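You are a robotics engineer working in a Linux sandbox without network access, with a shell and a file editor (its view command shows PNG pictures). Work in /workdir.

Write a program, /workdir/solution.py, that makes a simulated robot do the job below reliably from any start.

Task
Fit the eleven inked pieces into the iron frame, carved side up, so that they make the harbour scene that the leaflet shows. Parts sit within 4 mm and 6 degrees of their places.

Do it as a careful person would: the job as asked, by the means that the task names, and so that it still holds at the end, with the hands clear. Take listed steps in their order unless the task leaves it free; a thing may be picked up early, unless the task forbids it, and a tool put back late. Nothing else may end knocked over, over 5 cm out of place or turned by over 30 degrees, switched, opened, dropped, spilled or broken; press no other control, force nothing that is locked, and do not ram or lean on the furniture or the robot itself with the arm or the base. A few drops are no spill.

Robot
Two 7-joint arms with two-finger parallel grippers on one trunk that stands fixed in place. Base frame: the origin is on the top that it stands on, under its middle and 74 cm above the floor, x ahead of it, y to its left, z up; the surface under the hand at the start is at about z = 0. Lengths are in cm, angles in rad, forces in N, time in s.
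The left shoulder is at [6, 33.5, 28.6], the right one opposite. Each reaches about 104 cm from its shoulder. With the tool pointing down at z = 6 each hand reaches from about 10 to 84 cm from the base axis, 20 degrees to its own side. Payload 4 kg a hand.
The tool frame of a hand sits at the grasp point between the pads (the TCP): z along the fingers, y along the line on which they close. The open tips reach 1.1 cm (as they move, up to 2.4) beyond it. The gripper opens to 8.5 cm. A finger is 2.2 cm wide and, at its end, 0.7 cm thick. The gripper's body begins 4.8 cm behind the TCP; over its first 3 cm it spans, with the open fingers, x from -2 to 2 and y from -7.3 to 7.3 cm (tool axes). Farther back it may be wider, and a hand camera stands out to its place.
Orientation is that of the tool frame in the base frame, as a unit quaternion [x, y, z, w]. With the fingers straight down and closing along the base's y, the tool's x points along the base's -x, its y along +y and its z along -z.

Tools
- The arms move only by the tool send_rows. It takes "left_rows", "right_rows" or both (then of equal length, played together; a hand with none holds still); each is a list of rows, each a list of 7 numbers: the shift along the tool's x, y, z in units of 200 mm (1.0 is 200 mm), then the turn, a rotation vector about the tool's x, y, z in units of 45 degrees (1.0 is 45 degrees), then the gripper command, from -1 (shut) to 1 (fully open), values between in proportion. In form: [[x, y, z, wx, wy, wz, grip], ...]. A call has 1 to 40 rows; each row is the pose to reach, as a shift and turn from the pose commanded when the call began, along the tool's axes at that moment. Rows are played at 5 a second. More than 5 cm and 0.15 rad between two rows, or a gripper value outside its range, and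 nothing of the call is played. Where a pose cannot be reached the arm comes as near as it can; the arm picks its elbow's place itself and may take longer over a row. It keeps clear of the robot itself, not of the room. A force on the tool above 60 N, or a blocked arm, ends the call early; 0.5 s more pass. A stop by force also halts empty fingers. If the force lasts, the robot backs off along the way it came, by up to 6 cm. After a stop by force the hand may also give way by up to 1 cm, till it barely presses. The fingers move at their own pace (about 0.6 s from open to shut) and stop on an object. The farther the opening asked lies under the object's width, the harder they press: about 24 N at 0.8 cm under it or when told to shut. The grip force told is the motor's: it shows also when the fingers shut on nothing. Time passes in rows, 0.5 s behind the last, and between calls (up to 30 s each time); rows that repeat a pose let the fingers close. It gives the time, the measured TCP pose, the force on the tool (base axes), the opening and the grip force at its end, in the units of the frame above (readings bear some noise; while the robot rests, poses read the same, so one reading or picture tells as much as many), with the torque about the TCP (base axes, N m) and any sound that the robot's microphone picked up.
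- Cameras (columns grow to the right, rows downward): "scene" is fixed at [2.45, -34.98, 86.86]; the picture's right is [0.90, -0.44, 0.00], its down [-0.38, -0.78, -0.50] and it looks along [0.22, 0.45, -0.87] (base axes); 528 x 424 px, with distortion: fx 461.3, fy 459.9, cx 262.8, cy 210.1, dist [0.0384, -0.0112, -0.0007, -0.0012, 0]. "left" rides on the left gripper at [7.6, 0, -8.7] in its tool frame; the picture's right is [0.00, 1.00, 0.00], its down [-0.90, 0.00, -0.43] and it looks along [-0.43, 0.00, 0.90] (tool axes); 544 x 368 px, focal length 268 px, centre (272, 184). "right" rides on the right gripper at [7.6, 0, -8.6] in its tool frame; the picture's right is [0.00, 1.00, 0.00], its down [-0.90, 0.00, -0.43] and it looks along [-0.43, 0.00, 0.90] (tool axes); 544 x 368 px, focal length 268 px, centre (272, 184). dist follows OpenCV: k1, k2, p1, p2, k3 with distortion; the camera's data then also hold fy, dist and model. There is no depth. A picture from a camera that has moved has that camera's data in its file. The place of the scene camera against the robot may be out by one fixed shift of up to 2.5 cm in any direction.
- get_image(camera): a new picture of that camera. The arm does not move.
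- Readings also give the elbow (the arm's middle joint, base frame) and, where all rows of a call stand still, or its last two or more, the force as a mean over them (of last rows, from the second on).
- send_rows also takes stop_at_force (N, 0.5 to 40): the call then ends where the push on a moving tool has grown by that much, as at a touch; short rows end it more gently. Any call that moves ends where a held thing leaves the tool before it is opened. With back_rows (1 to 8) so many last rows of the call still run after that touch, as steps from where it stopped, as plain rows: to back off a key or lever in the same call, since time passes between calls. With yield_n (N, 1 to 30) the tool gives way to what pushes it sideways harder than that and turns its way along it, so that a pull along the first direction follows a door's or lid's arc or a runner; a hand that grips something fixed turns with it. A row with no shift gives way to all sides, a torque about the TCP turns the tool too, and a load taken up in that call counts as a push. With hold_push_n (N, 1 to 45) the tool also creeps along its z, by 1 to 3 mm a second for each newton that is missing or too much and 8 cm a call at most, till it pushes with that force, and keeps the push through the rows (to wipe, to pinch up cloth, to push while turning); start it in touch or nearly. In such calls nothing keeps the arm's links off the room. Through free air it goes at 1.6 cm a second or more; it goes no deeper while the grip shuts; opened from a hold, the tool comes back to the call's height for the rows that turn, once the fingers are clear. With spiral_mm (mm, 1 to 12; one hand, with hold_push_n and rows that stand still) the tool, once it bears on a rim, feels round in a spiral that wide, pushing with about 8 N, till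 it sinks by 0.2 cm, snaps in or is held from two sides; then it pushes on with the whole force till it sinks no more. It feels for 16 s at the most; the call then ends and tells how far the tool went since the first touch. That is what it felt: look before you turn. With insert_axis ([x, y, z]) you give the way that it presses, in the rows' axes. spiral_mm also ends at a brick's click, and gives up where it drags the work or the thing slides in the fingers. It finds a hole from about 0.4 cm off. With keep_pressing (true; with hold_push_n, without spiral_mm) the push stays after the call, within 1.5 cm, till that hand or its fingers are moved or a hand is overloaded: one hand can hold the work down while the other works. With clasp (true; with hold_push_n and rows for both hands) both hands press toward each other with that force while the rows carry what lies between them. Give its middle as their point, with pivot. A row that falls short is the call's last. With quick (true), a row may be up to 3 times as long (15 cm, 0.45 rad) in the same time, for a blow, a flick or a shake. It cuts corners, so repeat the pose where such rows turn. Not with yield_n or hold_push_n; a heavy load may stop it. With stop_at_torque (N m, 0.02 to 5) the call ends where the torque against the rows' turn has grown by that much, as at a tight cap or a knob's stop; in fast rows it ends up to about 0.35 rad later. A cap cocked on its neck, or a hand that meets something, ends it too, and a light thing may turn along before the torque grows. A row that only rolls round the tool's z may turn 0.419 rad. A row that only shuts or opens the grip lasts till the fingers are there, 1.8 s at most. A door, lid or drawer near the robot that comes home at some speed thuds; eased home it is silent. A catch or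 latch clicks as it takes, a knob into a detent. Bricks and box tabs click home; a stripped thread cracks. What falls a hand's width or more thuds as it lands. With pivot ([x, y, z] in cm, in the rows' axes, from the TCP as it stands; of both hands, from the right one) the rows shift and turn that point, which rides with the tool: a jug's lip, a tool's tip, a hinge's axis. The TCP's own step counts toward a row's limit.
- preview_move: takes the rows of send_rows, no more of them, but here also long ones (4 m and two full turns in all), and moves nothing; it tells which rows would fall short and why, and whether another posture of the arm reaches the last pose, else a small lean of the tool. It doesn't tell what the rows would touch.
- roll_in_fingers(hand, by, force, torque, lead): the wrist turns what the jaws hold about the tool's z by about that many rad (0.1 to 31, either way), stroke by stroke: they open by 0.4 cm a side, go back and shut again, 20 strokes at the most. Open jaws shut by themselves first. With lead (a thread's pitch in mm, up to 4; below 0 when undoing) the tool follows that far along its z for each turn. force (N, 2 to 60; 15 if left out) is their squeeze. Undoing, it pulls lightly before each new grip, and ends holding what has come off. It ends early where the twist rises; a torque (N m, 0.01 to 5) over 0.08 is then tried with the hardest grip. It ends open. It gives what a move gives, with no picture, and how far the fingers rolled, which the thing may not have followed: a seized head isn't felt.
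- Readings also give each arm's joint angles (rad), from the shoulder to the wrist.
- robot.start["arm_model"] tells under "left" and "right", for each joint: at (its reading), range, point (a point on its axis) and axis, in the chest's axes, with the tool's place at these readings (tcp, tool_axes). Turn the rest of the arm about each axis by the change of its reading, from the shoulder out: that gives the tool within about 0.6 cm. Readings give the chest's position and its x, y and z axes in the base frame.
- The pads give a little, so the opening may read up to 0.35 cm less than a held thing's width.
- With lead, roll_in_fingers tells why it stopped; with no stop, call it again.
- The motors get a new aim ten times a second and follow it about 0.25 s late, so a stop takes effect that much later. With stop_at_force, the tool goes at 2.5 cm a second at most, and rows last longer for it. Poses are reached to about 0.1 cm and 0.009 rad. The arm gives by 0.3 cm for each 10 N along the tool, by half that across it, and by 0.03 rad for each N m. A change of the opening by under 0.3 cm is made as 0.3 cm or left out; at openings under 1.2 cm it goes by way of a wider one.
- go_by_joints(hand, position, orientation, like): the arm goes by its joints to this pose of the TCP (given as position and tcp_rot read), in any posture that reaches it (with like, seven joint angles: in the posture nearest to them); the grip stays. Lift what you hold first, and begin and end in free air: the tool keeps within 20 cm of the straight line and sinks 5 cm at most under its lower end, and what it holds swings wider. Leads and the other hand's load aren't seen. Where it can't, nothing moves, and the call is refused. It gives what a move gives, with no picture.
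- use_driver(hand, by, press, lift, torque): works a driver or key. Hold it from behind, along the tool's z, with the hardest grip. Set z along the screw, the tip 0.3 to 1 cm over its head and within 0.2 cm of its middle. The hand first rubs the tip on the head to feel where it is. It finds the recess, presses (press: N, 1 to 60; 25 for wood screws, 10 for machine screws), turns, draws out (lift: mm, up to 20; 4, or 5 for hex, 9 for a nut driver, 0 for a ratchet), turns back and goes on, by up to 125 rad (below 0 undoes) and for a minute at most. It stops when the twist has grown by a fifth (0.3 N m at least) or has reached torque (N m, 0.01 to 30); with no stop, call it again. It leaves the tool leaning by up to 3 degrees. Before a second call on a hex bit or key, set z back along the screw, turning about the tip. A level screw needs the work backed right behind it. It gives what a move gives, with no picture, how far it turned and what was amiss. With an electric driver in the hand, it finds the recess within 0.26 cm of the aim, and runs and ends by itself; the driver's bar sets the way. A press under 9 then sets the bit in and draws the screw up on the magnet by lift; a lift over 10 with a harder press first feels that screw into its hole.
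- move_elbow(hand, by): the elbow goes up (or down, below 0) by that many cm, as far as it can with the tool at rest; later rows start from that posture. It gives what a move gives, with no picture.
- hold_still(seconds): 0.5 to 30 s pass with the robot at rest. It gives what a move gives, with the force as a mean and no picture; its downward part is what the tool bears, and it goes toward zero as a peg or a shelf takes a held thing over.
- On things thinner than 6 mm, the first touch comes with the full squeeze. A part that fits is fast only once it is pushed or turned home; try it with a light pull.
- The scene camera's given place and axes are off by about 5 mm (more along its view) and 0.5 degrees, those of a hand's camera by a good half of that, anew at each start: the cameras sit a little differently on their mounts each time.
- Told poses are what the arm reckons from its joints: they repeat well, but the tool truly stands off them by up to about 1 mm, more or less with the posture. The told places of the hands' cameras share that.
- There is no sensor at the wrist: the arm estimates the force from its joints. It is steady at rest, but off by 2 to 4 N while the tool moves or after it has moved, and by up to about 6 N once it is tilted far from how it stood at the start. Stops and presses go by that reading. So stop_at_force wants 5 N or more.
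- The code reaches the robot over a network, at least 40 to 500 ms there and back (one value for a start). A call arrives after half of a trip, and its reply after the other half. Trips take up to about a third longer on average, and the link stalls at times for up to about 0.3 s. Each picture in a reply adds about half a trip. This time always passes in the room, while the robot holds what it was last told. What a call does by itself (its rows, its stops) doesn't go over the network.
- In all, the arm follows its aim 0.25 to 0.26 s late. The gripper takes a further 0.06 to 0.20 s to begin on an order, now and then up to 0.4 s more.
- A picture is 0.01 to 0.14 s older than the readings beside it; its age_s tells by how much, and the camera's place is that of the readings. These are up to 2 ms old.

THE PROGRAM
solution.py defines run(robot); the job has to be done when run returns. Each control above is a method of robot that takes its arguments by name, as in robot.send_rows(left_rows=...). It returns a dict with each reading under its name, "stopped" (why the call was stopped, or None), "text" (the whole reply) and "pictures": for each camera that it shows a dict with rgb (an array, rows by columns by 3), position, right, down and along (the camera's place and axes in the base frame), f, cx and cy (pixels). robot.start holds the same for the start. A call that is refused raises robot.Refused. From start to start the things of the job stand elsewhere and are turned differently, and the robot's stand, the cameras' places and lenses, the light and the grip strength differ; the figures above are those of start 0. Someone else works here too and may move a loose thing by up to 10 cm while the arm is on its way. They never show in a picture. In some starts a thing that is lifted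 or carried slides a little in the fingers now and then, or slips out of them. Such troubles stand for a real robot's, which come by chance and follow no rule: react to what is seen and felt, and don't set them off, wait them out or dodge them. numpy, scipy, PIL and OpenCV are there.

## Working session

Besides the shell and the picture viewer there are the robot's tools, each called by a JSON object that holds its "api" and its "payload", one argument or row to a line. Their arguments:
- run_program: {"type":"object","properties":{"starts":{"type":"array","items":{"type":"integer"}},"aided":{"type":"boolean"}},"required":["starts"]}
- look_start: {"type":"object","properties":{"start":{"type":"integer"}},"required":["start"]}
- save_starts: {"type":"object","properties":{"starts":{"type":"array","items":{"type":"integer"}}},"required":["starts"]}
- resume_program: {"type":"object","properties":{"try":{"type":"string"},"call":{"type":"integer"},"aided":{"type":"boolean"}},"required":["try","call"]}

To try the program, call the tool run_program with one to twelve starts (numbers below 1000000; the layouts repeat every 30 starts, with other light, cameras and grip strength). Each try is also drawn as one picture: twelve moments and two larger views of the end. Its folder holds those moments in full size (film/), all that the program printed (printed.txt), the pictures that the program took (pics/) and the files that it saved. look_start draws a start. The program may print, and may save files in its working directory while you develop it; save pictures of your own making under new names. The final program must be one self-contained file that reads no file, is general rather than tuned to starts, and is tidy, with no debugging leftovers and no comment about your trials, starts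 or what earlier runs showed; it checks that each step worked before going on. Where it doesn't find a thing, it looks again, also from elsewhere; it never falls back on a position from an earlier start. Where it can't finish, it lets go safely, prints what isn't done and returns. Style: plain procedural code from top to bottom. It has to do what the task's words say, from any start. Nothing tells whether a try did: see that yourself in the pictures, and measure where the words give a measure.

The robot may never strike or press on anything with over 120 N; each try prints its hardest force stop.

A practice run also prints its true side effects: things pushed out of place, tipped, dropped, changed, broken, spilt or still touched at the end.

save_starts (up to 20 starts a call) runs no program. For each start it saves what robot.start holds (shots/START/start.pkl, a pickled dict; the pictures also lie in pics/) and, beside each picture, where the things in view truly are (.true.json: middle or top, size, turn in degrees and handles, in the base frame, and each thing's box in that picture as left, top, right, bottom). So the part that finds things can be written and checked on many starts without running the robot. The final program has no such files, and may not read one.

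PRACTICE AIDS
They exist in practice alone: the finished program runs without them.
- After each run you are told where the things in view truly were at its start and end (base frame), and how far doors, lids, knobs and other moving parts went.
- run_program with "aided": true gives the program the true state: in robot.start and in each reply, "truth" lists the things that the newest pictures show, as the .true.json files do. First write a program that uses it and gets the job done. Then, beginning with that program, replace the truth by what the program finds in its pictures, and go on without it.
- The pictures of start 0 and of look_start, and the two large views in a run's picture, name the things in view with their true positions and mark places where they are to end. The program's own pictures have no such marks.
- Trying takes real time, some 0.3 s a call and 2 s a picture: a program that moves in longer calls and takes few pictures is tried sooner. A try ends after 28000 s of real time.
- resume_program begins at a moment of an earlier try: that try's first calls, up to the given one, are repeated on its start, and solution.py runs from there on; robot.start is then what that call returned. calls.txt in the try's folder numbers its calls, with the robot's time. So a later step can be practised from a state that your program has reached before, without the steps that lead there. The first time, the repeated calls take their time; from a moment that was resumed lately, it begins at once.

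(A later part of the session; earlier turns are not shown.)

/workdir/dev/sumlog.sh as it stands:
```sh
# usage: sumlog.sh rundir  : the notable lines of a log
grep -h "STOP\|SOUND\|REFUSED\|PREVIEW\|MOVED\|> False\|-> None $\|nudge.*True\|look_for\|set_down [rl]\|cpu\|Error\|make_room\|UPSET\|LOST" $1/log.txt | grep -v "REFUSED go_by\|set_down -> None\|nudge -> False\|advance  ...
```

{"api": "run_program", "payload": {
  "starts": [39,55,43,33,77,81,56,37],
  "aided": false
}}

```text
start 39: the program ran to its end; ended at 647 s after 263 calls; force stops 0; side effects: none; picture: runs/021_start39/film.png
truly, at the start (base frame, cm): iron frame middle [32.5, -0.5, 1.6], turned 163.0 degrees; reed piece middle [38.3, -16.7, 2.0], turned -81.0 degrees; wave piece middle [51.9, 34.8, 1.7], turned 65.0 degrees; fish piece middle [30.2, -37.8, 1.1], turned 177.0 degrees; pebble piece middle [37.9, 16.3, 2.0], turned -101.0 degrees; hill piece middle [25.2, 26.4, 2.0], turned -175.0 degrees; boat piece middle [45.4, -33.4, 2.0], turned -169.0 degrees; tower piece middle [47.4, 16.4, 2.0], turned -97.0 degrees; cloud piece middle [48.8, 4.1, 2.0], turned -34.0 degrees; gull piece middle [25.7, 15.4, 2.0], turned -159.0 degrees; sun piece middle [11.3, -8.4, 1.1], turned -13.0 degrees; ray piece middle [49.1, 26.8, 2.0], turned -170.0 degrees; puzzle block leaflet middle [63.8, -1.0, 13.3], turned -90.0 degrees; yellow t-shirt middle [47.3, -49.7, 3.5], its own corners (two of the hem, then the upper outer ends) [[39.5, -50.4, 0.5], [46.7, -49.4, 0.6], [52.4, -59.8, 0.5], [41.9, -42.1, 0.5]], the middle of its top edge [55.8, -52.1, 0.9], 21% lying open; washing tub middle [47.0, -51.0, 4.3], turned -90.0 degrees; puzzle work board middle [38.1, -0.2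, 0.5], turned -89.0 degrees
truly, at the end (base frame, cm): iron frame middle [32.5, -0.5, 1.6], turned 163.0 degrees; reed piece middle [25.5, -2.7, 2.4], turned -17.0 degrees; wave piece middle [29.1, -3.8, 2.4], turned -17.0 degrees; fish piece middle [33.4, -5.1, 2.4], turned -17.0 degrees; pebble piece middle [37.2, -6.3, 2.4], turned -17.0 degrees; hill piece middle [27.3, 1.2, 2.4], turned -17.0 degrees; boat piece middle [32.4, -0.4, 2.4], turned -17.0 degrees; tower piece middle [37.5, -2.0, 2.4], turned -17.0 degrees; cloud piece middle [27.9, 5.3, 2.4], turned -17.0 degrees; gull piece middle [31.7, 4.2, 2.4], turned -17.0 degrees; sun piece middle [35.8, 2.9, 2.4], turned -17.0 degrees; ray piece middle [39.5, 1.8, 2.4], turned -17.0 degrees; yellow t-shirt middle [47.3, -49.7, 3.5], its own corners (two of the hem, then the upper outer ends) [[39.5, -50.4, 0.5], [46.7, -49.4, 0.6], [52.4, -59.8, 0.5], [41.9, -42.1, 0.5]], the middle of its top edge [55.8, -52.1, 0.9], 21% lying open; washing tub middle [47.0, -51.0, 4.3], turned -90.0 degrees; puzzle work board middle [38.1, -0.2, 0.5], turned -89.0 degrees
All pieces are in place.

start 55: the program ran to its end; ended at 617 s after 258 calls; force stops 0; side effects: none; picture: runs/021_start55/film.png
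truly, at the start (base frame, cm): iron frame middle [19.3, -2.5, 1.6], turned 95.0 degrees; reed piece middle [43.3, 3.6, 2.0], turned 25.0 degrees; wave piece middle [34.0, 35.6, 1.5], turned -54.0 degrees; pebble piece middle [32.5, 15.5, 2.0], turned -102.0 degrees; hill piece middle [16.9, 23.1, 1.7], turned 170.0 degrees; boat piece middle [31.8, -33.2, 2.0], turned -15.0 degrees; tower piece middle [42.0, 13.5, 2.0], turned -81.0 degrees; cloud piece middle [33.1, -2.8, 2.0], turned -178.0 degrees; gull piece middle [16.3, 14.9, 1.5], turned -25.0 degrees; sun piece middle [27.3, -20.5, 2.0], turned 25.0 degrees; ray piece middle [29.9, 24.9, 2.0], turned 15.0 degrees; puzzle block leaflet middle [58.1, 1.0, 13.3], turned -90.0 degrees; yellow t-shirt middle [42.2, -49.7, 3.5], its own corners (two of the hem, then the upper outer ends) [[34.5, -50.4, 0.5], [41.7, -49.5, 0.6], [47.3, -59.8, 0.5], [36.8, -42.2, 0.5]], the middle of its top edge [50.8, -52.1, 0.9], 21% lying open; washing tub middle [42.0, -51.0, 4.3], turned -90.0 degrees; puzzle work board middle [32.5, -1.0, 0.5], turned -90.0 degrees
truly, at the end (base frame, cm): iron frame middle [19.3, -2.5, 1.6], turned 95.0 degrees; reed piece middle [14.6, 3.2, 2.4], turned -85.0 degrees; wave piece middle [14.9, -0.6, 2.4], turned -85.0 degrees; fish piece middle [15.3, -4.8, 2.4], turned -85.0 degrees; pebble piece middle [15.6, -8.9, 2.4], turned -84.0 degrees; hill piece middle [18.9, 2.9, 2.4], turned -85.0 degrees; boat piece middle [19.3, -2.5, 2.4], turned -85.0 degrees; tower piece middle [19.8, -7.9, 2.4], turned -85.0 degrees; cloud piece middle [23.0, 4.0, 2.4], turned -85.0 degrees; gull piece middle [23.3, 0.1, 2.4], turned -85.0 degrees; sun piece middle [23.7, -4.3, 2.4], turned -85.0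 degrees; ray piece middle [24.0, -8.1, 2.4], turned -85.0 degrees; yellow t-shirt middle [42.2, -49.7, 3.5], its own corners (two of the hem, then the upper outer ends) [[34.5, -50.4, 0.5], [41.7, -49.5, 0.6], [47.3, -59.8, 0.5], [36.8, -42.2, 0.5]], the middle of its top edge [50.8, -52.1, 0.9], 21% lying open; washing tub middle [42.0, -51.0, 4.3], turned -90.0 degrees; puzzle work board middle [32.5, -1.0, 0.5], turned -90.0 degrees
All pieces are in place.

start 43: the program ran to its end; ended at 993 s after 385 calls; force stops 0; side effects: none; picture: runs/021_start43/film.png
truly, at the start (base frame, cm): iron frame middle [25.0, -1.0, 1.6], turned -90.0 degrees; reed piece middle [27.5, -17.5, 2.0], turned -82.0 degrees; wave piece middle [41.2, 33.8, 1.8], turned 11.0 degrees; fish piece middle [14.8, -27.3, 2.0], turned 143.0 degrees; pebble piece middle [39.0, 6.4, 2.0], turned -48.0 degrees; boat piece middle [39.2, -30.3, 2.0], turned -81.0 degrees; tower piece middle [37.0, 15.5, 2.0], turned -98.0 degrees; cloud piece middle [37.0, -17.5, 2.0], turned -6.0 degrees; gull piece middle [6.7, 17.4, 1.1], turned -89.0 degrees; sun piece middle [10.3, 3.5, 1.1], turned -85.0 degrees; ray piece middle [27.2, 29.8, 2.0], turned 43.0 degrees; puzzle block leaflet middle [53.8, -1.0, 13.3], turned -90.0 degrees; yellow t-shirt middle [37.3, -49.7, 3.5], its own corners (two of the hem, then the upper outer ends) [[29.5, -50.4, 0.5], [36.7, -49.4, 0.6], [42.4, -59.8, 0.5], [31.9, -42.1, 0.5]], the middle of its top edge [45.8, -52.1, 0.9], 21% lying open; washing tub middle [37.0, -51.0, 4.3], turned -90.0 degrees; puzzle work board middle [27.5, -1.0, 0.5], turned -90.0 degrees
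truly, at the end (base frame, cm): iron frame middle [25.0, -1.0, 1.6], turned -90.0 degrees; reed piece middle [20.8, 5.1, 2.4], turned -91.0 degrees; wave piece middle [20.8, 1.2, 2.4], turned -90.0 degrees; fish piece middle [20.8, -3.0, 2.4], turned -90.0 degrees; pebble piece middle [20.8, -7.0, 2.4], turned -90.0 degrees; hill piece middle [25.0, 4.5, 2.4], turned -90.0 degrees; boat piece middle [25.1, -0.9, 2.4], turned -90.0 degrees; tower piece middle [25.0, -6.2, 2.4], turned -90.0 degrees; cloud piece middle [29.2, 5.1, 2.4], turned -90.0 degrees; gull piece middle [29.3, 1.2, 2.4], turned -90.0 degrees; sun piece middle [29.2, -3.2, 2.4], turned -90.0 degrees; ray piece middle [29.2, -7.0, 2.4], turned -90.0 degrees; yellow t-shirt middle [37.3, -49.7, 3.5], its own corners (two of the hem, then the upper outer ends) [[29.5, -50.4, 0.5], [36.7, -49.4, 0.6], [42.4, -59.8, 0.5], [31.9, -42.1, 0.5]], the middle of its top edge [45.8, -52.1, 0.9], 21% lying open; washing tub middle [37.0, -51.0, 4.3], turned -90.0 degrees; puzzle work board middle [27.5, -1.0, 0.5], turned -90.0 degrees
All pieces are in place.

start 33: the program ran to its end; ended at 884 s after 370 calls; force stops 0; side effects: none; picture: runs/021_start33/film.png
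truly, at the start (base frame, cm): iron frame middle [24.5, 15.7, 1.6], turned 1.0 degrees; reed piece middle [36.2, 2.6, 2.0], turned 106.0 degrees; wave piece middle [52.3, 46.4, 1.8], turned 46.0 degrees; fish piece middle [29.8, -21.0, 1.7], turned -5.0 degrees; pebble piece middle [40.7, 21.4, 2.0], turned 113.0 degrees; hill piece middle [28.2, 40.9, 2.0], turned 6.0 degrees; boat piece middle [45.9, -18.7, 2.0], turned -166.0 degrees; tower piece middle [48.7, 34.2, 2.0], turned -83.0 degrees; cloud piece middle [47.6, 7.0, 2.0], turned 35.0 degrees; gull piece middle [26.0, 31.6, 2.0], turned -42.0 degrees; sun piece middle [11.8, -3.0, 1.1], turned 120.0 degrees; ray piece middle [40.0, 37.8, 2.0], turned 42.0 degrees; yellow t-shirt middle [47.2, -34.7, 3.5], its own corners (two of the hem, then the upper outer ends) [[39.5, -35.4, 0.5], [46.7, -34.5, 0.6], [52.3, -44.8, 0.5], [41.8, -27.2, 0.5]], the middle of its top edge [55.8, -37.1, 0.9], 21% lying open; washing tub middle [47.0, -36.0, 4.3], turned -90.0 degrees; puzzle block leaflet middle [64.3, 15.1, 13.3], turned -89.0 degrees; puzzle work board middle [37.7, 13.9, 0.5], turned -90.0 degrees
truly, at the end (base frame, cm): iron frame middle [24.5, 15.7, 1.6], turned 1.0 degrees; reed piece middle [30.6, 20.0, 2.4], turned -180.0 degrees; wave piece middle [26.7, 20.0, 2.4], turned -180.0 degrees; fish piece middle [22.5, 19.9, 2.4], turned -180.0 degrees; pebble piece middle [18.6, 19.8, 2.4], turned -180.0 degrees; hill piece middle [30.0, 15.8, 2.4], turned -179.0 degrees; boat piece middle [24.6, 15.7, 2.4], turned -180.0 degrees; tower piece middle [19.2, 15.6, 2.4], turned -180.0 degrees; cloud piece middle [30.6, 11.6, 2.4], turned -180.0 degrees; gull piece middle [26.7, 11.5, 2.4], turned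 -180.0 degrees; sun piece middle [22.4, 11.5, 2.4], turned -180.0 degrees; ray piece middle [18.5, 11.4, 2.4], turned -180.0 degrees; yellow t-shirt middle [47.2, -34.7, 3.5], its own corners (two of the hem, then the upper outer ends) [[39.5, -35.4, 0.5], [46.7, -34.5, 0.6], [52.3, -44.8, 0.5], [41.8, -27.2, 0.5]], the middle of its top edge [55.8, -37.1, 0.9], 21% lying open; washing tub middle [47.0, -36.0, 4.3], turned -90.0 degrees; puzzle work board middle [37.7, 13.9, 0.5], turned -90.0 degrees
All pieces are in place.

start 77: the program ran to its end; ended at 633 s after 322 calls; force stops 0; side effects: none; picture: runs/021_start77/film.png
truly, at the start (base frame, cm): iron frame middle [35.0, 9.0, 1.6], turned -90.0 degrees; reed piece middle [37.5, -7.5, 2.0], turned -82.0 degrees; wave piece middle [48.0, 42.5, 2.0], turned -7.0 degrees; fish piece middle [28.0, -26.1, 1.6], turned 81.0 degrees; pebble piece middle [37.5, 25.5, 2.0], turned -102.0 degrees; hill piece middle [28.0, 36.0, 2.0], turned 6.0 degrees; boat piece middle [45.4, -18.3, 2.0], turned -165.0 degrees; tower piece middle [47.6, 26.8, 2.0], turned 85.0 degrees; cloud piece middle [47.0, -7.5, 2.0], turned -6.0 degrees; gull piece middle [22.1, 25.5, 1.6], turned 79.0 degrees; sun piece middle [21.4, 12.7, 1.5], turned 174.0 degrees; ray piece middle [38.8, 43.7, 1.8], turned 97.0 degrees; puzzle block leaflet middle [63.6, 10.6, 13.3], turned -92.0 degrees; yellow t-shirt middle [47.3, -39.7, 3.5], its own corners (two of the hem, then the upper outer ends) [[39.5, -40.4, 0.5], [46.7, -39.4, 0.6], [52.3, -49.8, 0.5], [41.9, -32.1, 0.5]], the middle of its top edge [55.8, -42.1, 0.9], 21% lying open; washing tub middle [47.0, -41.0, 4.3], turned -90.0 degrees; puzzle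 work board middle [37.5, 9.0, 0.5], turned -90.0 degrees
truly, at the end (base frame, cm): iron frame middle [35.0, 9.0, 1.6], turned -90.0 degrees; reed piece middle [30.8, 15.1, 2.4], turned -90.0 degrees; wave piece middle [30.8, 11.3, 2.4], turned -90.0 degrees; fish piece middle [30.8, 7.0, 2.4], turned -91.0 degrees; pebble piece middle [30.8, 3.0, 2.4], turned -90.0 degrees; hill piece middle [35.1, 14.4, 2.4], turned -90.0 degrees; boat piece middle [35.0, 9.1, 2.4], turned -90.0 degrees; tower piece middle [35.0, 3.6, 2.4], turned -90.0 degrees; cloud piece middle [39.2, 15.1, 2.4], turned -90.0 degrees; gull piece middle [39.2, 11.2, 2.4], turned -90.0 degrees; sun piece middle [39.3, 6.8, 2.4], turned -90.0 degrees; ray piece middle [39.2, 2.9, 2.4], turned -90.0 degrees; yellow t-shirt middle [47.3, -39.7, 3.5], its own corners (two of the hem, then the upper outer ends) [[39.5, -40.4, 0.5], [46.7, -39.4, 0.6], [52.3, -49.8, 0.5], [41.9, -32.1, 0.5]], the middle of its top edge [55.8, -42.1, 0.9], 21% lying open; washing tub middle [47.0, -41.0, 4.3], turned -90.0 degrees; puzzle work board middle [37.5, 9.0, 0.5], turned -90.0 degrees
All pieces are in place.

start 81: the program ran to its end; ended at 695 s after 285 calls; force stops 0; side effects: none; picture: runs/021_start81/film.png
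truly, at the start (base frame, cm): iron frame middle [19.6, 7.9, 1.6], turned -93.0 degrees; reed piece middle [37.9, 1.6, 2.0], turned 64.0 degrees; wave piece middle [33.0, 45.9, 1.4], turned -41.0 degrees; fish piece middle [20.1, -19.8, 2.0], turned -62.0 degrees; pebble piece middle [34.2, 12.6, 2.0], turned -139.0 degrees; hill piece middle [27.8, 35.0, 2.0], turned -129.0 degrees; boat piece middle [38.7, -18.0, 2.0], turned -165.0 degrees; tower piece middle [42.8, 17.5, 2.0], turned -42.0 degrees; cloud piece middle [42.0, -7.5, 2.0], turned -6.0 degrees; gull piece middle [17.5, 22.7, 1.7], turned 59.0 degrees; sun piece middle [10.5, -7.8, 1.1], turned 128.0 degrees; ray piece middle [44.3, 37.8, 2.0], turned -96.0 degrees; puzzle block leaflet middle [58.3, 6.0, 13.3], turned -91.0 degrees; puzzle work board middle [32.5, 9.0, 0.5], turned -90.0 degrees; yellow t-shirt middle [42.2, -39.7, 3.5], its own corners (two of the hem, then the upper outer ends) [[34.5, -40.4, 0.5], [41.7, -39.5, 0.6], [47.3, -49.8, 0.5], [36.8, -32.2, 0.5]], the middle of its top edge [50.8, -42.1, 0.9], 21% lying open; washing tub middle [42.0, -41.0, 4.3], turned -90.0 degrees
truly, at the end (base frame, cm): iron frame middle [19.6, 7.9, 1.6], turned -92.0 degrees; reed piece middle [15.8, 14.1, 2.4], turned -92.0 degrees; wave piece middle [15.5, 10.3, 2.4], turned -92.0 degrees; fish piece middle [15.4, 6.1, 2.4], turned -92.0 degrees; pebble piece middle [15.1, 2.1, 2.4], turned -93.0 degrees; hill piece middle [19.9, 13.4, 2.4], turned -92.0 degrees; boat piece middle [19.6, 8.0, 2.4], turned -92.0 degrees; tower piece middle [19.4, 2.6, 2.4], turned -93.0 degrees; cloud piece middle [24.1, 13.8, 2.4], turned -92.0 degrees; gull piece middle [23.9, 9.9, 2.4], turned -93.0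 degrees; sun piece middle [23.8, 5.6, 2.4], turned -93.0 degrees; ray piece middle [23.6, 1.7, 2.4], turned -93.0 degrees; yellow t-shirt middle [42.2, -39.7, 3.5], its own corners (two of the hem, then the upper outer ends) [[34.5, -40.4, 0.5], [41.7, -39.5, 0.6], [47.3, -49.8, 0.5], [36.8, -32.2, 0.5]], the middle of its top edge [50.8, -42.1, 0.9], 21% lying open; washing tub middle [42.0, -41.0, 4.3], turned -90.0 degrees; puzzle work board middle [32.5, 9.0, 0.5], turned -90.0 degrees
All pieces are in place.

start 56: the program ran to its end; ended at 678 s after 268 calls; force stops 0; side effects: none; picture: runs/021_start56/film.png
truly, at the start (base frame, cm): iron frame middle [23.7, 5.6, 1.6], turned -24.0 degrees; reed piece middle [48.3, 2.6, 2.0], turned -83.0 degrees; wave piece middle [50.9, 39.6, 2.0], turned 174.0 degrees; fish piece middle [29.0, -22.2, 2.0], turned -164.0 degrees; pebble piece middle [39.3, 22.6, 2.0], turned -40.0 degrees; hill piece middle [22.8, 36.7, 1.8], turned 158.0 degrees; boat piece middle [47.7, -15.9, 2.0], turned -72.0 degrees; tower piece middle [47.0, 25.5, 2.0], turned -98.0 degrees; cloud piece middle [49.0, -7.4, 2.0], turned -75.0 degrees; gull piece middle [21.8, 21.7, 1.6], turned 150.0 degrees; ray piece middle [39.0, 41.6, 2.0], turned -157.0 degrees; puzzle work board middle [37.5, 9.0, 0.5], turned -90.0 degrees; puzzle block leaflet middle [63.3, 8.0, 13.3], turned -90.0 degrees; yellow t-shirt middle [47.3, -39.7, 3.5], its own corners (two of the hem, then the upper outer ends) [[39.5, -40.4, 0.5], [46.7, -39.4, 0.6], [52.3, -49.8, 0.5], [41.9, -32.1, 0.5]], the middle of its top edge [55.8, -42.1, 0.9], 21% lying open; washing tub middle [47.0, -41.0, 4.3], turned -90.0 degrees
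truly, at the end (base frame, cm): iron frame middle [23.7, 5.6, 1.6], turned -24.0 degrees; reed piece middle [16.4, 4.4, 2.4], turned -24.0 degrees; wave piece middle [20.0, 2.6, 2.4], turned -24.0 degrees; fish piece middle [23.9, 1.0, 2.4], turned -24.0 degrees; pebble piece middle [27.6, -0.7, 2.4], turned -24.0 degrees; hill piece middle [18.8, 7.8, 2.4], turned -24.0 degrees; boat piece middle [23.7, 5.6, 2.4], turned -24.0 degrees; tower piece middle [28.6, 3.5, 2.4], turned -24.0 degrees; cloud piece middle [19.9, 11.9, 2.4], turned -24.0 degrees; gull piece middle [23.4, 10.4, 2.4], turned -24.0 degrees; sun piece middle [27.3, 8.6, 2.4], turned -24.0 degrees; ray piece middle [30.8, 7.0, 2.4], turned -24.0 degrees; yellow t-shirt middle [47.3, -39.7, 3.5], its own corners (two of the hem, then the upper outer ends) [[39.5, -40.4, 0.5], [46.7, -39.4, 0.6], [52.3, -49.8, 0.5], [41.9, -32.1, 0.5]], the middle of its top edge [55.8, -42.1, 0.9], 21% lying open; washing tub middle [47.0, -41.0, 4.3], turned -90.0 degrees; puzzle work board middle [37.5, 9.0, 0.5], turned -90.0 degrees
All pieces are in place.

start 37: the program ran to its end; ended at 652 s after 243 calls; force stops 0; side effects: none; picture: runs/021_start37/film.png
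truly, at the start (base frame, cm): iron frame middle [26.9, 6.0, 1.6], turned -4.0 degrees; reed piece middle [42.3, 7.8, 2.0], turned -151.0 degrees; wave piece middle [47.0, 33.3, 2.0], turned 166.0 degrees; fish piece middle [25.4, -27.0, 2.0], turned 91.0 degrees; pebble piece middle [32.9, 21.9, 2.0], turned -104.0 degrees; hill piece middle [20.7, 27.6, 2.0], turned 31.0 degrees; boat piece middle [33.7, -23.5, 2.0], turned 28.0 degrees; tower piece middle [42.4, 21.6, 2.0], turned -100.0 degrees; cloud piece middle [34.9, -10.6, 2.0], turned 27.0 degrees; gull piece middle [17.0, 19.2, 1.6], turned 156.0 degrees; sun piece middle [19.4, -12.0, 2.0], turned 127.0 degrees; ray piece middle [30.9, 31.9, 2.0], turned 177.0 degrees; puzzle block leaflet middle [58.8, 4.0, 13.3], turned -90.0 degrees; puzzle work board middle [32.3, 5.5, 0.5], turned -92.0 degrees; yellow t-shirt middle [42.2, -44.7, 3.5], its own corners (two of the hem, then the upper outer ends) [[34.5, -45.4, 0.5], [41.7, -44.5, 0.6], [47.3, -54.8, 0.5], [36.8, -37.2, 0.5]], the middle of its top edge [50.8, -47.1, 0.9], 21% lying open; washing tub middle [42.0, -46.0, 4.3], turned -90.0 degrees
truly, at the end (base frame, cm): iron frame middle [26.9, 6.0, 1.6], turned -4.0 degrees; reed piece middle [20.5, 2.2, 2.4], turned -4.0 degrees; wave piece middle [24.3, 1.9, 2.4], turned -4.0 degrees; fish piece middle [28.6, 1.6, 2.4], turned -4.0 degrees; pebble piece middle [32.7, 1.3, 2.4], turned -4.0 degrees; hill piece middle [21.5, 6.4, 2.4], turned -4.0 degrees; boat piece middle [26.8, 6.0, 2.4], turned -4.0 degrees; tower piece middle [32.3, 5.6, 2.4], turned -4.0 degrees; cloud piece middle [21.2, 10.6, 2.4], turned -4.0 degrees; gull piece middle [25.1, 10.3, 2.4], turned -4.0 degrees;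 sun piece middle [29.4, 10.0, 2.4], turned -4.0 degrees; ray piece middle [33.3, 9.7, 2.4], turned -4.0 degrees; yellow t-shirt middle [42.2, -44.7, 3.5], its own corners (two of the hem, then the upper outer ends) [[34.5, -45.4, 0.5], [41.7, -44.5, 0.6], [47.3, -54.8, 0.5], [36.8, -37.2, 0.5]], the middle of its top edge [50.8, -47.1, 0.9], 21% lying open; washing tub middle [42.0, -46.0, 4.3], turned -90.0 degrees; puzzle work board middle [32.3, 5.5, 0.5], turned -92.0 degrees
All pieces are in place.
```

```bash
cd /workdir; cp solution.py dev/sol_021.py; rm -rf dev/src_021; cp -r dev/src dev/src_021; for s in 39 55 43 33 77 81 56 37; do echo == $s $(grep -c "left the tool" runs/021_start$s/log.txt) drops $(grep -c REFUSED runs/021_start$s/log.txt) refusals; sh dev/sumlog.sh runs/021_start$s 110 | grep -v "left the tool\|glide\|look_around\|check_scene\|cpu\|travel.*(\|pick -> None\|place -> F\|set_down" | head -16; done
```

```text
== 39 0 drops 0 refusals
== 55 0 drops 0 refusals
== 43 3 drops 4 refusals
 232.5 MOVED pebble <39.02 6.52 3.31 h-48.9 s6.0> <39.14 6.53 3.00 h-48.5 s0.0> None
 287.8 review sun LOST None
 287.8 look_for sun
 353.1 travel left <5.33 4.95 11.00 h-120.0 s-20.0> -> False 
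 353.1 travel left <6.90 7.67 11.20 h-120.0 s0.0> -> False 
 353.1 travel left <8.41 10.28 10.32 h-120.0 s-20.0> -> False 
 388.7 travel left <5.33 8.65 11.00 h120.0 s-20.0> -> False 
 388.7 travel left <6.90 5.93 11.20 h120.0 s0.0> -> False 
 388.7 travel left <8.41 3.32 10.32 h120.0 s-20.0> -> False 
 388.7 travel left <7.47 4.95 11.00 h-60.0 s-20.0> -> False 
 388.7 travel left <5.90 7.67 11.20 h-60.0 s0.0> -> False 
 388.7 travel left <4.39 10.28 10.32 h-60.0 s-20.0> -> False 
 388.7 travel left <7.47 8.65 11.00 h60.0 s-20.0> -> False 
 423.8 look_for -> True 
 423.8 travel right <10.83 7.01 6.10 h-180.0 s-48.0> -> False 
 487.6 review sun LOST None
== 33 1 drops 0 refusals
 130.0 travel left <25.21 15.32 17.20 h140.0 s0.0> -> False 
 249.0 review gull LOST None
 249.0 look_for gull
 254.7 MOVED gull None <32.81 30.97 3.00 h-39.4 s0.0> None
 254.7 look_for -> True 
 471.7 STOP call 164 send_rows stopped in row 5 (left hand): the force on the tool changed by as much as was a
 827.8 MOVED hill <29.91 15.76 3.40 h-179.5 s0.0> <29.99 15.78 3.67 h-179.7 s5.9> None
 837.2 MOVED hill <29.99 15.78 3.67 h-179.7 s5.9> <29.82 15.83 3.40 h-179.3 s0.0> None
== 77 0 drops 17 refusals
 241.4 STOP call 100 send_rows stopped in row 31 (right hand): the force on the tool changed by as much as was
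 252.2 travel right <20.53 25.16 8.61 h78.5 s-0.0> -> False 
 252.2 travel right <20.53 25.16 8.86 h78.5 s-0.0> -> False 
 252.2 travel right <20.53 25.16 8.61 h-101.5 s-0.0> -> False 
 252.2 travel right <20.53 25.16 8.86 h-101.5 s-0.0> -> False 
 252.2 travel right <20.53 25.16 8.61 h78.5 s-0.0> -> False 
 252.2 travel right <20.53 25.16 8.61 h-101.5 s-0.0> -> False 
 290.2 MOVED pebble <37.58 25.86 3.00 h-102.3 s0.0> <37.57 25.43 3.00 h-102.3 s0.0> None
 389.7 STOP call 181 send_rows stopped in row 5 (left hand): the force on the tool changed by as much as was a
== 81 2 drops 0 refusals
 214.8 MOVED boat <38.77 -18.00 2.83 h-165.0 s6.1> <38.79 -18.08 3.00 h-165.3 s0.0> None
== 56 2 drops 0 refusals
 574.5 MOVED reed <16.64 4.18 3.40 h-26.0 s0.0> <16.44 4.47 3.40 h-24.2 s0.0> None
== 37 1 drops 0 refusals
```

```bash
cd /workdir; cat dev/build.sh; ls dev dev/src; ls runs | tail -30; wc -l dev/src/*.py
```

```text
cd /workdir/dev; if [ "$1" = final ]; then cat src/*.py > ../solution.py; else cat src/*.py dev_tail.py > ../solution.py; fi; python -c "import ast;ast.parse(open('../solution.py').read())"; wc -l ../solution.py
dev:
a.png
b.png
build.sh
cal.py
cal0.pkl
cal1.pkl
dev_tail.py
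dev_upset.py
draw.pkl
draw0.py
e1.py
e10.py
e11.py
e12.py
e13.py
e14.py
e15.py
e16.py
e2.py
e3.py
e4.py
e5.py
e6.py
e7.py
e8.py
e9.py
ed.py
emit.py
hands.png
kin.py
leaf.png
lg.sh
lib0.py
lib1.py
m2.py
mont.py
rect.pkl
rect.py
scene0.png
scene1.png
scene2.png
shape.py
shape0.pkl
sol_009.py
sol_011.py
sol_015.py
sol_016.py
sol_021.py
src
src_011
src_015
src_021
sumlog.sh
t_b.py
t_b2.py
t_f2.py
t_f3.py
t_f4.py
t_frame.py
t_g.py
t_h.py
t_i.py
t_l.py
t_n.py
t_p1.py
t_p2.py
t_plan.py
t_post.py
t_r.py
t_s42.py
t_s43.py
t_s44.py
t_shelf.py
t_shelf2.py
t_u.py
t_u2.py
t_u3.py
t_u4.py
t_u5.py
t_u6.py
t_up.py
undef.py
vis0.py

dev/src:
00_head.py
01_picture.py
10_geom.py
20_cam.py
25_model.py
30_frame.py
35_pieces.py
37_upset.py
40_room.py
50_arms.py
60_survey.py
70_plan.py
80_act.py
015_start32
015_start34
015_start36
015_start38
015_start49
016_start40
016_start41
016_start42
016_start44
016_start45
016_start46
016_start47
016_start51
016_start52
016_start53
016_start57
016_start59
018_start9
019_start42
019_start9
020_start42
020_start9
021_start33
021_start37
021_start39
021_start43
021_start55
021_start56
021_start77
021_start81
   57 dev/src/00_head.py
   35 dev/src/01_picture.py
   97 dev/src/10_geom.py
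  117 dev/src/20_cam.py
   57 dev/src/25_model.py
  102 dev/src/30_frame.py
  144 dev/src/35_pieces.py
  110 dev/src/37_upset.py
   39 dev/src/40_room.py
  174 dev/src/50_arms.py
  181 dev/src/60_survey.py
  126 dev/src/70_plan.py
  310 dev/src/80_act.py
 1549 total
```

```bash
cd /workdir; sh dev/build.sh final; awk 'length>120' solution.py | wc -l; python dev/undef.py solution.py | grep -v local; cat dev/src/00_head.py; cut -c1-130 dev/src/01_picture.py; cat dev/src/10_geom.py dev/src/20_cam.py dev/src/25_model.py
```

```text
1549 ../solution.py
0
undefined set()
unused {'run', '_'}
"""Fits the eleven inked pieces of the harbour scene into the iron frame.

Lengths are in cm. Poses are 4 x 4 matrices in the base frame. The pose of a piece lies in the middle of
its carved face and that of the frame in the middle of its rim, both with x along the rows, y toward the
top of the scene and z up.
"""
from contextlib import suppress
from functools import lru_cache
from itertools import combinations, islice, product

import cv2
import numpy as np
from scipy.ndimage import gaussian_filter
from scipy.spatial.transform import Rotation

# Sizes of the table, of the things on it and of the pieces.
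TABLE_LOW, TABLE_HIGH = (-4, -66), (66, 64)
FRAME_HALF, CHAMFER_HALF, POCKET_HALF = np.array([[9.85, 7.75], [8.63, 6.53], [8.45, 6.35]])
FRAME_THICK, POCKET_DEPTH, BOARD_TOP = 1.3, 0.9, 0.9
RIM_TOP = BOARD_TOP + FRAME_THICK
BOARD_HALF, TUB_HALF, TUB_TOP = np.array([14, 34]), np.array([12.3, 11.3]), 8.5
BACK_WALL, SIDE_WALL = 35, 63
LEAFLET_HALF, LEAFLET_TOP, LEAFLET_RISE = 21, 27, 1.4
PIECE_THICK, PIECE_DEPTH, ROW_PITCH, PLAY = 2.1, 4.1, 4.2, 0.1

# The leaflet's rows from the top, in the order of its steps, and the cuts between pieces (x at top, x at bottom).
ROWS = [(("cloud", "gull", "sun", "ray"), ((-4.5, -3.7), (0.2, -0.4), (3.7, 4.9))),
        (("hill", "boat", "tower"), ((-2.4, -3.4), (2.4, 3.4))),
        (("reed", "wave", "fish", "pebble"), ((-3.7, -4.8), (-0.5, 0.4), (4.7, 3.8)))]
ORDER = [name for names, _ in ROWS for name in names]

# Colour of each ink, as red, green and blue.
INK = dict(cloud=(53, 89, 117), gull=(127, 73, 83), sun=(115, 64, 30), ray=(157, 127, 40), hill=(42, 81, 42),
           boat=(126, 46, 40), tower=(62, 42, 76), reed=(62, 40, 24), wave=(42, 62, 98), fish=(30, 82, 82),
           pebble=(43, 43, 47))

# How far a pose may lie off its guess, in cm and rad along its own axes.
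LOOSE = (1, 1, 0.6, 0.2, 0.2, 0.5)
FLAT = (0.5, 0.5, 0.001, 0.0001, 0.0001, 0.1)
HELD = (0.5, 0.2, 0.3, 0.05, 0.2, 0.1)

# The kinds of line that things are found by.
DARK, WHITER, EDGE = range(3)

# The robot's fixed parts as upright cylinders: x, y, radius, bottom and top.
ROBOT_COLUMNS = ((0, 0, 5.3, 0, 8), (0, 0, 2.8, 0, 90), (2.5, 0, 3.2, 8.3, 11), (5.6, 1.3, 1.7, 8.3, 11),
                 (5.6, -1.3, 1.7, 8.3, 11), (6, 33.5, 5.7, 0, 36), (6, -33.5, 5.7, 0, 36))

# Where the hands wait.
SIDE = dict(left=1, right=-1)
PARK = dict(left=(32, 42, 26), right=(30, -36, 26))
FAR_PARK = dict(left=(24, 60, 26), right=(44, -41, 26))

SHALLOW, DEEP = 0.7, 1.2  # How far the fingertips reach down a piece's sides.
STAND_OFF = 5.0  # From how far behind a grasp the hand has a last look.
GUARD = 8  # The force in N that stops a careful move.
SEARCHES = 20  # How often the whole table is searched at the most.

# The carved picture, drawn in this order: waves (a crest), ovals (middle, half axes), the sun's short rays
# (middle, from, to), lines and patches (corners). "ink" marks are left standing.
WAVE_HEIGHT, WAVE_LENGTH = 0.173, 2.132
PICTURE = [
    ("wave", [(-0.59, -1.72), (-2.03, -2.59), (-1.37, -3.3), (-2.81, -4.11), (-2.14, -4.92), (-1.45, -5.72)]),
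    ("ink oval", [(1.84, -4.27, 1.89, 1.09), (7.43, -3.4, 0.63, 0.48), (6.2, -4, 0.66, 0.48), (5.5, -5.41, 0.77, 0.56),
        (7.22, -5.1, 0.84, 0.67)]),
    ("oval", [(7.51, -3.39, 0.41, 0.28), (6.2, -4, 0.52, 0.35), (5.49, -5.42, 0.61, 0.42), (7.21, -5.1, 0.71, 0.49),
        (1.71, -4.3, 1.31, 0.7), (-7.01, 4.09, 0.91, 0.51), (-6.09, 4.64, 0.8, 0.66), (-5.29, 3.99, 0.93, 0.46),
        (1.99, 4.2, 1.22, 1.21), (-7.42, -3.09, 0.17, 0.48), (-6.8, -2.99, 0.19, 0.43), (-6.2, -2.89, 0.18, 0.44),
        (-5.59, -3.3, 0.18, 0.48), (-4.98, -3.2, 0.18, 0.47)]),
    ("ink oval", [(2, 4.2, 0.95, 0.94), (0.91, -4.1, 0.14, 0.15)]),
    ("oval", [(1.99, 4.2, 0.71, 0.72)]),
    ("rays", [(2, 4.2, 1.52, 1.98)]),
    ("line", [(-3.71, 5, -3.32, 5.26, -3.02, 4.94, -2.71, 5.25, -2.33, 5.03),
        (-2.18, 4, -1.8, 4.25, -1.49, 3.9, -1.19, 4.24, -0.82, 4.03),
        (-3.5, 3.19, -3.11, 3.44, -2.8, 3.1, -2.5, 3.43, -2.1, 3.2), (3.49, 4.2, 8, 4.2), (3.43, 4.66, 7.68, 5.61),
        (3.44, 3.74, 7.67, 2.8), (3.22, 5.09, 5.8, 6.37), (3.22, 3.3, 6.79, 1.61),
        (-8.4, 0.2, -7.65, 0.36, -6.63, 0.38, -5.59, 0.23, -4.82, -0.02, -4.11, -0.28, -2.65, -1.1),
        (-7.38, -0.67, -7.38, -1.22), (-5.98, -0.83, -5.97, -1.41), (-4.56, -0.92, -4.55, -1.52),
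        (3.41, 1.74, 4.96, 1.34, 3.41, 0.95), (8.18, 1.73, 6.61, 1.33, 8.18, 0.92), (-7.74, -6.13, -7.47, -3.19),
        (-7.13, -6.12, -6.86, -3.11), (-6.52, -6.1, -6.24, -3.03), (-5.92, -6.13, -5.65, -3.36),
        (-5.31, -6.13, -5.05, -3.28)]),
    ("patch", [(-7.4, 1.11, -7.91, -0.76, -6.87, -0.73), (-5.99, 0.9, -6.5, -0.95, -5.46, -0.92),
        (-4.56, 0.81, -5.07, -1.04, -4.04, -1.01), (-0.2, 1.53, -0.18, -0.74, -1.72, -0.73),
        (0.1, 1.89, 1.94, -0.71, 0.09, -0.73), (-2.03, -0.92, 2.04, -0.91, 1.43, -1.62, -1.42, -1.65),
        (5.78, 1.97, 5.14, 1.22, 6.39, 1.21), (5.32, 1.03, 6.22, 1.02, 6.32, 0.31, 5.19, 0.18),
        (5.17, -0.08, 6.37, 0.05, 6.46, -0.62, 5.07, -0.72), (5.04, -0.99, 6.49, -0.83, 6.59, -1.5, 4.94, -1.51),
        (2.73, -4.31, 3.74, -3.59, 3.74, -5.04)]),
    ("ink line", [(1.43, -3.84, 1.62, -4.3, 1.42, -4.78), (1.83, -3.82, 2.02, -4.31, 1.83, -4.77),
        (2.23, -3.82, 2.42, -4.3, 2.23, -4.77)])]

# What is known as the job goes on: readings, commanded poses, camera corrections and where things were seen.
state = {}


# ---------------------------------------------------------------- geometry

def rot(v):
    return cv2.Rodrigues(np.array(v, float))[0]


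def pose(shift=(0, 0, 0), turn=(0, 0, 0)):
    T = np.eye(4)
    T[:3, :3] = rot(turn)
    T[:3, 3] = shift
    return T


def inv(T):
    return np.linalg.inv(T)


def carry(T, points):
    return np.asarray(points, float) @ T[:3, :3].T + T[:3, 3]


def twist(T):
    return np.r_[T[:3, 3], Rotation.from_matrix(T[:3, :3]).as_rotvec()]


def moved(T, step):
    """T after a step (shift and turn) along its own axes."""
    return T @ pose(step[:3], step[3:])


def raised(T, height):
    return pose((0, 0, height)) @ T


def heading(T):
    return np.arctan2(T[1, 0], T[0, 0])


def slope(T):
    """Degrees between the z axis of a pose and straight up."""
    return np.degrees(np.arccos(np.clip(T[2, 2], -1, 1)))


def is_near(A, B, distance, degrees=180):
    step = twist(inv(A) @ B)
    return np.linalg.norm(step[:3]) <= distance and np.linalg.norm(step[3:]) <= np.radians(degrees + 0.01)


def pointing_down(position, degrees=0.0):
    """A tool pose with the fingers down. At 0 degrees the camera is on the robot's side of the hand."""
    return pose(position, (0, 0, np.radians(degrees))) @ np.diag([-1.0, 1, -1, 1])


def at_height(outline, z=0.0):
    return np.c_[outline, np.full(len(outline), z)]


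def rectangle(half):
    return np.array([[-1, 1], [-1, -1], [1, -1], [1, 1]]) * half


def outside(outline, points):
    """How far points lie beyond each side of an anticlockwise convex outline."""
    along = np.roll(outline, -1, 0) - outline
    normal = along[:, ::-1] * [1, -1] / np.linalg.norm(along, axis=1)[:, None]
    return points[..., :2] @ normal.T - (outline * normal).sum(1)


def tip_reach(gap):
    return np.interp(gap, [0, 4.1, 5.5, 7.0, 8.53], [2.40, 2.21, 1.99, 1.62, 1.07])


def hand_parts(gap):
    """The hand as convex prisms, each an array of corners in the tool frame: first the fingers, then the rest."""
    y, z = gap / 2, tip_reach(gap)
    finger = [(1.1, [(y, z), (y + 0.75, z), (y + 0.75, z - 3.7), (y, z - 3.7)]),
              (0.8, [(y + 0.7, z - 0.7), (y + 1.25, z - 1.0), (y + 2.0, z - 4.4), (y + 0.7, z - 4.4)]),
              (1.7, [(y + 0.5, z - 4.1), (y + 1.8, z - 4.1), (2.4, -9), (0.5, -9)]),
              (1.4, [(y + 1.5, z - 4.7), (y + 3.7, z - 4.8), (min(7.3, y + 4.8), -8.5), (2, -9)])]
    slabs = [(-half, half, np.multiply(shape, (side, 1))) for half, shape in finger for side in (1, -1)]
    body, camera = (-3.6, 3.6, 3.8, -15, -6.1), (3, 10, 2.6, -13, -7.4)
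    flange, wrist = (-4.6, 7.5, 4.6, -25, -15), (-4.6, 4.6, 5, -37, -25)
    for back, front, half, low, high in (body, camera, flange, wrist):
        slabs.append((back, front, [(half, high), (half, low), (-half, low), (-half, high)]))
    return [np.array([(x, *corner) for x in (back, front) for corner in shape]) for back, front, shape in slabs]


def fill(corners, count=6):
    """Points all over a convex body."""
    return np.vstack([np.linspace(a, b, count) for a, b in combinations(corners, 2)])


@lru_cache
def hand_points(gap):
    return np.vstack([fill(part) for part in hand_parts(gap)])


# ---------------------------------------------------------------- cameras

def make_view(picture, hand, tool, gap):
    axes = np.array([picture["right"], picture["down"], picture["along"]]).T
    told = pose(picture["position"], Rotation.from_matrix(axes).as_rotvec())
    view = dict(hand=hand, told=told, tool=tool, gap=gap, f=picture["f"], rgb=picture["rgb"].astype(np.float32),
                centre=np.array([picture["cx"], picture["cy"]]) - 0.5)
    return remount(view)


def remount(view):
    """Applies the mounting correction of the hand's camera and masks the hand out of the picture."""
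    view["pose"] = moved(view["told"], state["mount"][view["hand"]])
    view["free"] = np.zeros(view["rgb"].shape[:2], np.uint8)
    view["free"][2:-2, 2:-2] = 1
    for part in hand_parts(view["gap"])[:9]:
        hide(view, view["free"], carry(view["tool"], part), 2)
    return view


def project(view, points):
    local = (points - view["pose"][:3, 3]) @ view["pose"][:3, :3]
    return local[..., :2] / np.maximum(local[..., 2:], 0.3) * view["f"] + view["centre"]


def hide(view, mask, points, margin):
    hull = cv2.convexHull(np.round(project(view, points)).astype(np.int32))
    cv2.fillConvexPoly(mask, hull, 0)
    if margin:
        cv2.polylines(mask, [hull], True, 0, 2 * margin)


def uncovered(view, covers):
    """Where the picture shows neither the hand nor these pieces, given as (name, pose)."""
    free = view["free"].copy()
    for name, T in covers:
        hide(view, free, carry(T, prism(name)), 2)
    return free


def sample(image, pixels, how=cv2.INTER_LINEAR):
    grid = np.clip(pixels, -9, 9999).astype(np.float32).reshape(-1, pixels.shape[-2], 2)
    return cv2.remap(image, grid, None, how).reshape(pixels.shape[:-1] + image.shape[2:])


def plane_grid(low, high, step):
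    return np.stack(np.meshgrid(np.arange(low[0], high[0], step), np.arange(low[1], high[1], step)), -1)


def from_above(view, grid, z, image=None):
    """The picture laid onto the level plane at height z, and where it is valid."""
    pixels = project(view, np.dstack([grid, np.full(grid.shape[:2], z)]))
    return sample(view["rgb"] if image is None else image, pixels), sample(view["free"], pixels, cv2.INTER_NEAREST) > 0


def pixel_shift(view, T, points):
    """Pixels of points that ride on T, and how they move with a step of T."""
    local = inv(view["pose"]) @ T
    x, y, z = carry(local, points).T
    lens = view["f"] / z[:, None, None] * np.stack([np.c_[z / z, 0 * z, -x / z], np.c_[0 * z, z / z, -y / z]], 1)
    by_shift = lens @ local[:3, :3]
    return project(view, carry(T, points)), np.concatenate([by_shift, np.cross(points[:, None], by_shift)], 2)


def find_edges(view, T, outline, thick, reach, free, count, rising=False):
    """Looks across the sides of a prism's top. A row holds: point, edge pixel, normal, wall in view, contrast."""
    eye = carry(inv(T), view["pose"][:3, 3])
    facing = outside(outline, eye)
    share = np.linspace(0.08, 0.92, count)[:, None]
    offsets = np.arange(-reach - 1, reach + 1.01, 0.25)
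    found = []
    for k, (a, b) in enumerate(zip(outline, np.roll(outline, -1, 0))):
        points = at_height(a + (b - a) * share)
        pixels = project(view, carry(T, points))
        along = (pixels[-1] - pixels[0]) / (np.linalg.norm(pixels[-1] - pixels[0]) + 1e-9)
        normal = np.array([-along[1], along[0]])
        line = pixels[:, None] + offsets[:, None] * normal
        profile = sum(sample(view["rgb"], line + d * along, cv2.INTER_CUBIC) for d in (-1.5, 0, 1.5)) / 3
        change = profile[:, 4:] - profile[:, :-4]
        change = change.mean(2) if rising else np.linalg.norm(change, axis=2)
        rows, middle = np.arange(count), offsets[2:-2]
        top = np.argmax(change * np.exp(-0.5 * (middle / (reach + 1)) ** 2), 1).clip(1, len(middle) - 2)
        before, peak, after = change[rows, top - 1], change[rows, top], change[rows, top + 1]
        shift = middle[top] + 0.125 * np.clip((after - before) / np.maximum(2 * peak - before - after, 1e-6), -2, 2)
        wall = np.abs((project(view, carry(T, points - [0, 0, thick])) - pixels) @ normal) * (facing[k] > 0)
        clear = sample(free, line[:, [0, len(offsets) // 2, -1]], cv2.INTER_NEAREST).min(1) > 0
        found.append(np.c_[points, pixels + shift[:, None] * normal, np.tile(normal, (count, 1)), wall, peak][clear])
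    return np.vstack(found)


def edge_misfit(view, T, edges):
    """How many pixels the edges lie off the outline at T, and what a step of T takes away from that."""
    pixels, change = pixel_shift(view, T, edges[:, :3])
    return ((edges[:, 3:5] - pixels) * edges[:, 5:7]).sum(1), np.einsum("ni,nij->nj", edges[:, 5:7], change)


def robust_step(misfit, change, scale, offset, spread, share=1.0):
    """A Gauss-Newton step that discounts misfits beyond the scale and keeps the offset within its spread."""
    weighted = change.T * share / (1 + (misfit / scale) ** 2) ** 2
    trust = 1 / np.square(spread)
    return np.linalg.solve(weighted @ change + np.diag(trust), weighted @ misfit - trust * offset)


def correlate(image, kernel):
    return cv2.filter2D(image.astype(np.float32), -1, kernel.astype(np.float32), borderType=cv2.BORDER_CONSTANT)


def peaks(score, count, radius, least):
    score = score.copy()
    for _ in range(count):
        _, value, _, spot = cv2.minMaxLoc(score)
        if value < least:
            return
        cv2.circle(score, spot, radius, -1, -1)
        yield spot[::-1], value


# ---------------------------------------------------------------- the pieces

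def cut_pieces():
    """Outline of each piece about its own middle, and where that middle belongs in the frame."""
    outlines, homes = {}, {}
    end = POCKET_HALF[0] - PLAY / 2
    for row, (names, cuts) in enumerate(ROWS):
        cuts = np.array([(-end, -end), *cuts, (end, end)])
        for name, left, right in zip(names, cuts, cuts[1:]):
            sides = []
            for (top, bottom), inward in ((left, 1), (right, -1)):
                slant = (top - bottom) / ROW_PITCH
                middle = (top + bottom) / 2 + inward * PLAY / 2 * np.hypot(1, slant)
                sides.append(middle + np.array([1, -1]) * slant * PIECE_DEPTH / 2)
            x = np.r_[sides[0], sides[1][::-1]]
            homes[name] = np.array([(x.min() + x.max()) / 2, (1 - row) * ROW_PITCH])
            outlines[name] = np.c_[x - homes[name][0], np.array([1, -1, -1, 1]) * PIECE_DEPTH / 2]
    return outlines, homes


OUTLINE, HOME = cut_pieces()


def prism(name):
    return np.vstack([at_height(OUTLINE[name]), at_height(OUTLINE[name], -PIECE_THICK)])


def draw_picture():
    """The carved picture at 100 pixels a cm: 1 where it is cut away, 0 where it is inked."""
    image = np.zeros((1320, 1740), np.uint8)
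    circle = np.array([(np.cos(a), np.sin(a)) for a in np.radians(np.arange(0, 360, 6))])
    across = np.arange(-8.6, 8.7, 0.1)
    for kind, marks in PICTURE:
        shade = 0 if kind.startswith("ink") else 255
        for mark in map(np.array, marks):
            if kind == "wave":
                paths = [np.c_[across, mark[1] + WAVE_HEIGHT * np.cos((across - mark[0]) * 2 * np.pi / WAVE_LENGTH)]]
            elif kind == "rays":
                paths = [mark[:2] + np.outer(mark[2:], way) for way in circle[9:52:3]]
            else:
                paths = [mark[:2] + circle * mark[2:] if kind.endswith("oval") else mark.reshape(-1, 2)]
            paths = [np.round((path * 100 + [870, 660]) * 16).astype(np.int32) for path in paths]
            if kind.endswith(("oval", "patch")):
                cv2.fillPoly(image, paths, shade, cv2.LINE_AA, 4)
            else:
                cv2.polylines(image, paths, False, shade, 11 if shade else 7, cv2.LINE_AA, 4)
    return cv2.GaussianBlur(image.astype(np.float32) / 255, (0, 0), 3.5)


CARVING = draw_picture()


def face(name, grid):
    """The carving at these points of a piece, and how far inside its outline they lie."""
    return sample(CARVING, (grid + HOME[name]) * 100 + [870, 660]), -outside(OUTLINE[name], grid).max(-1)
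```

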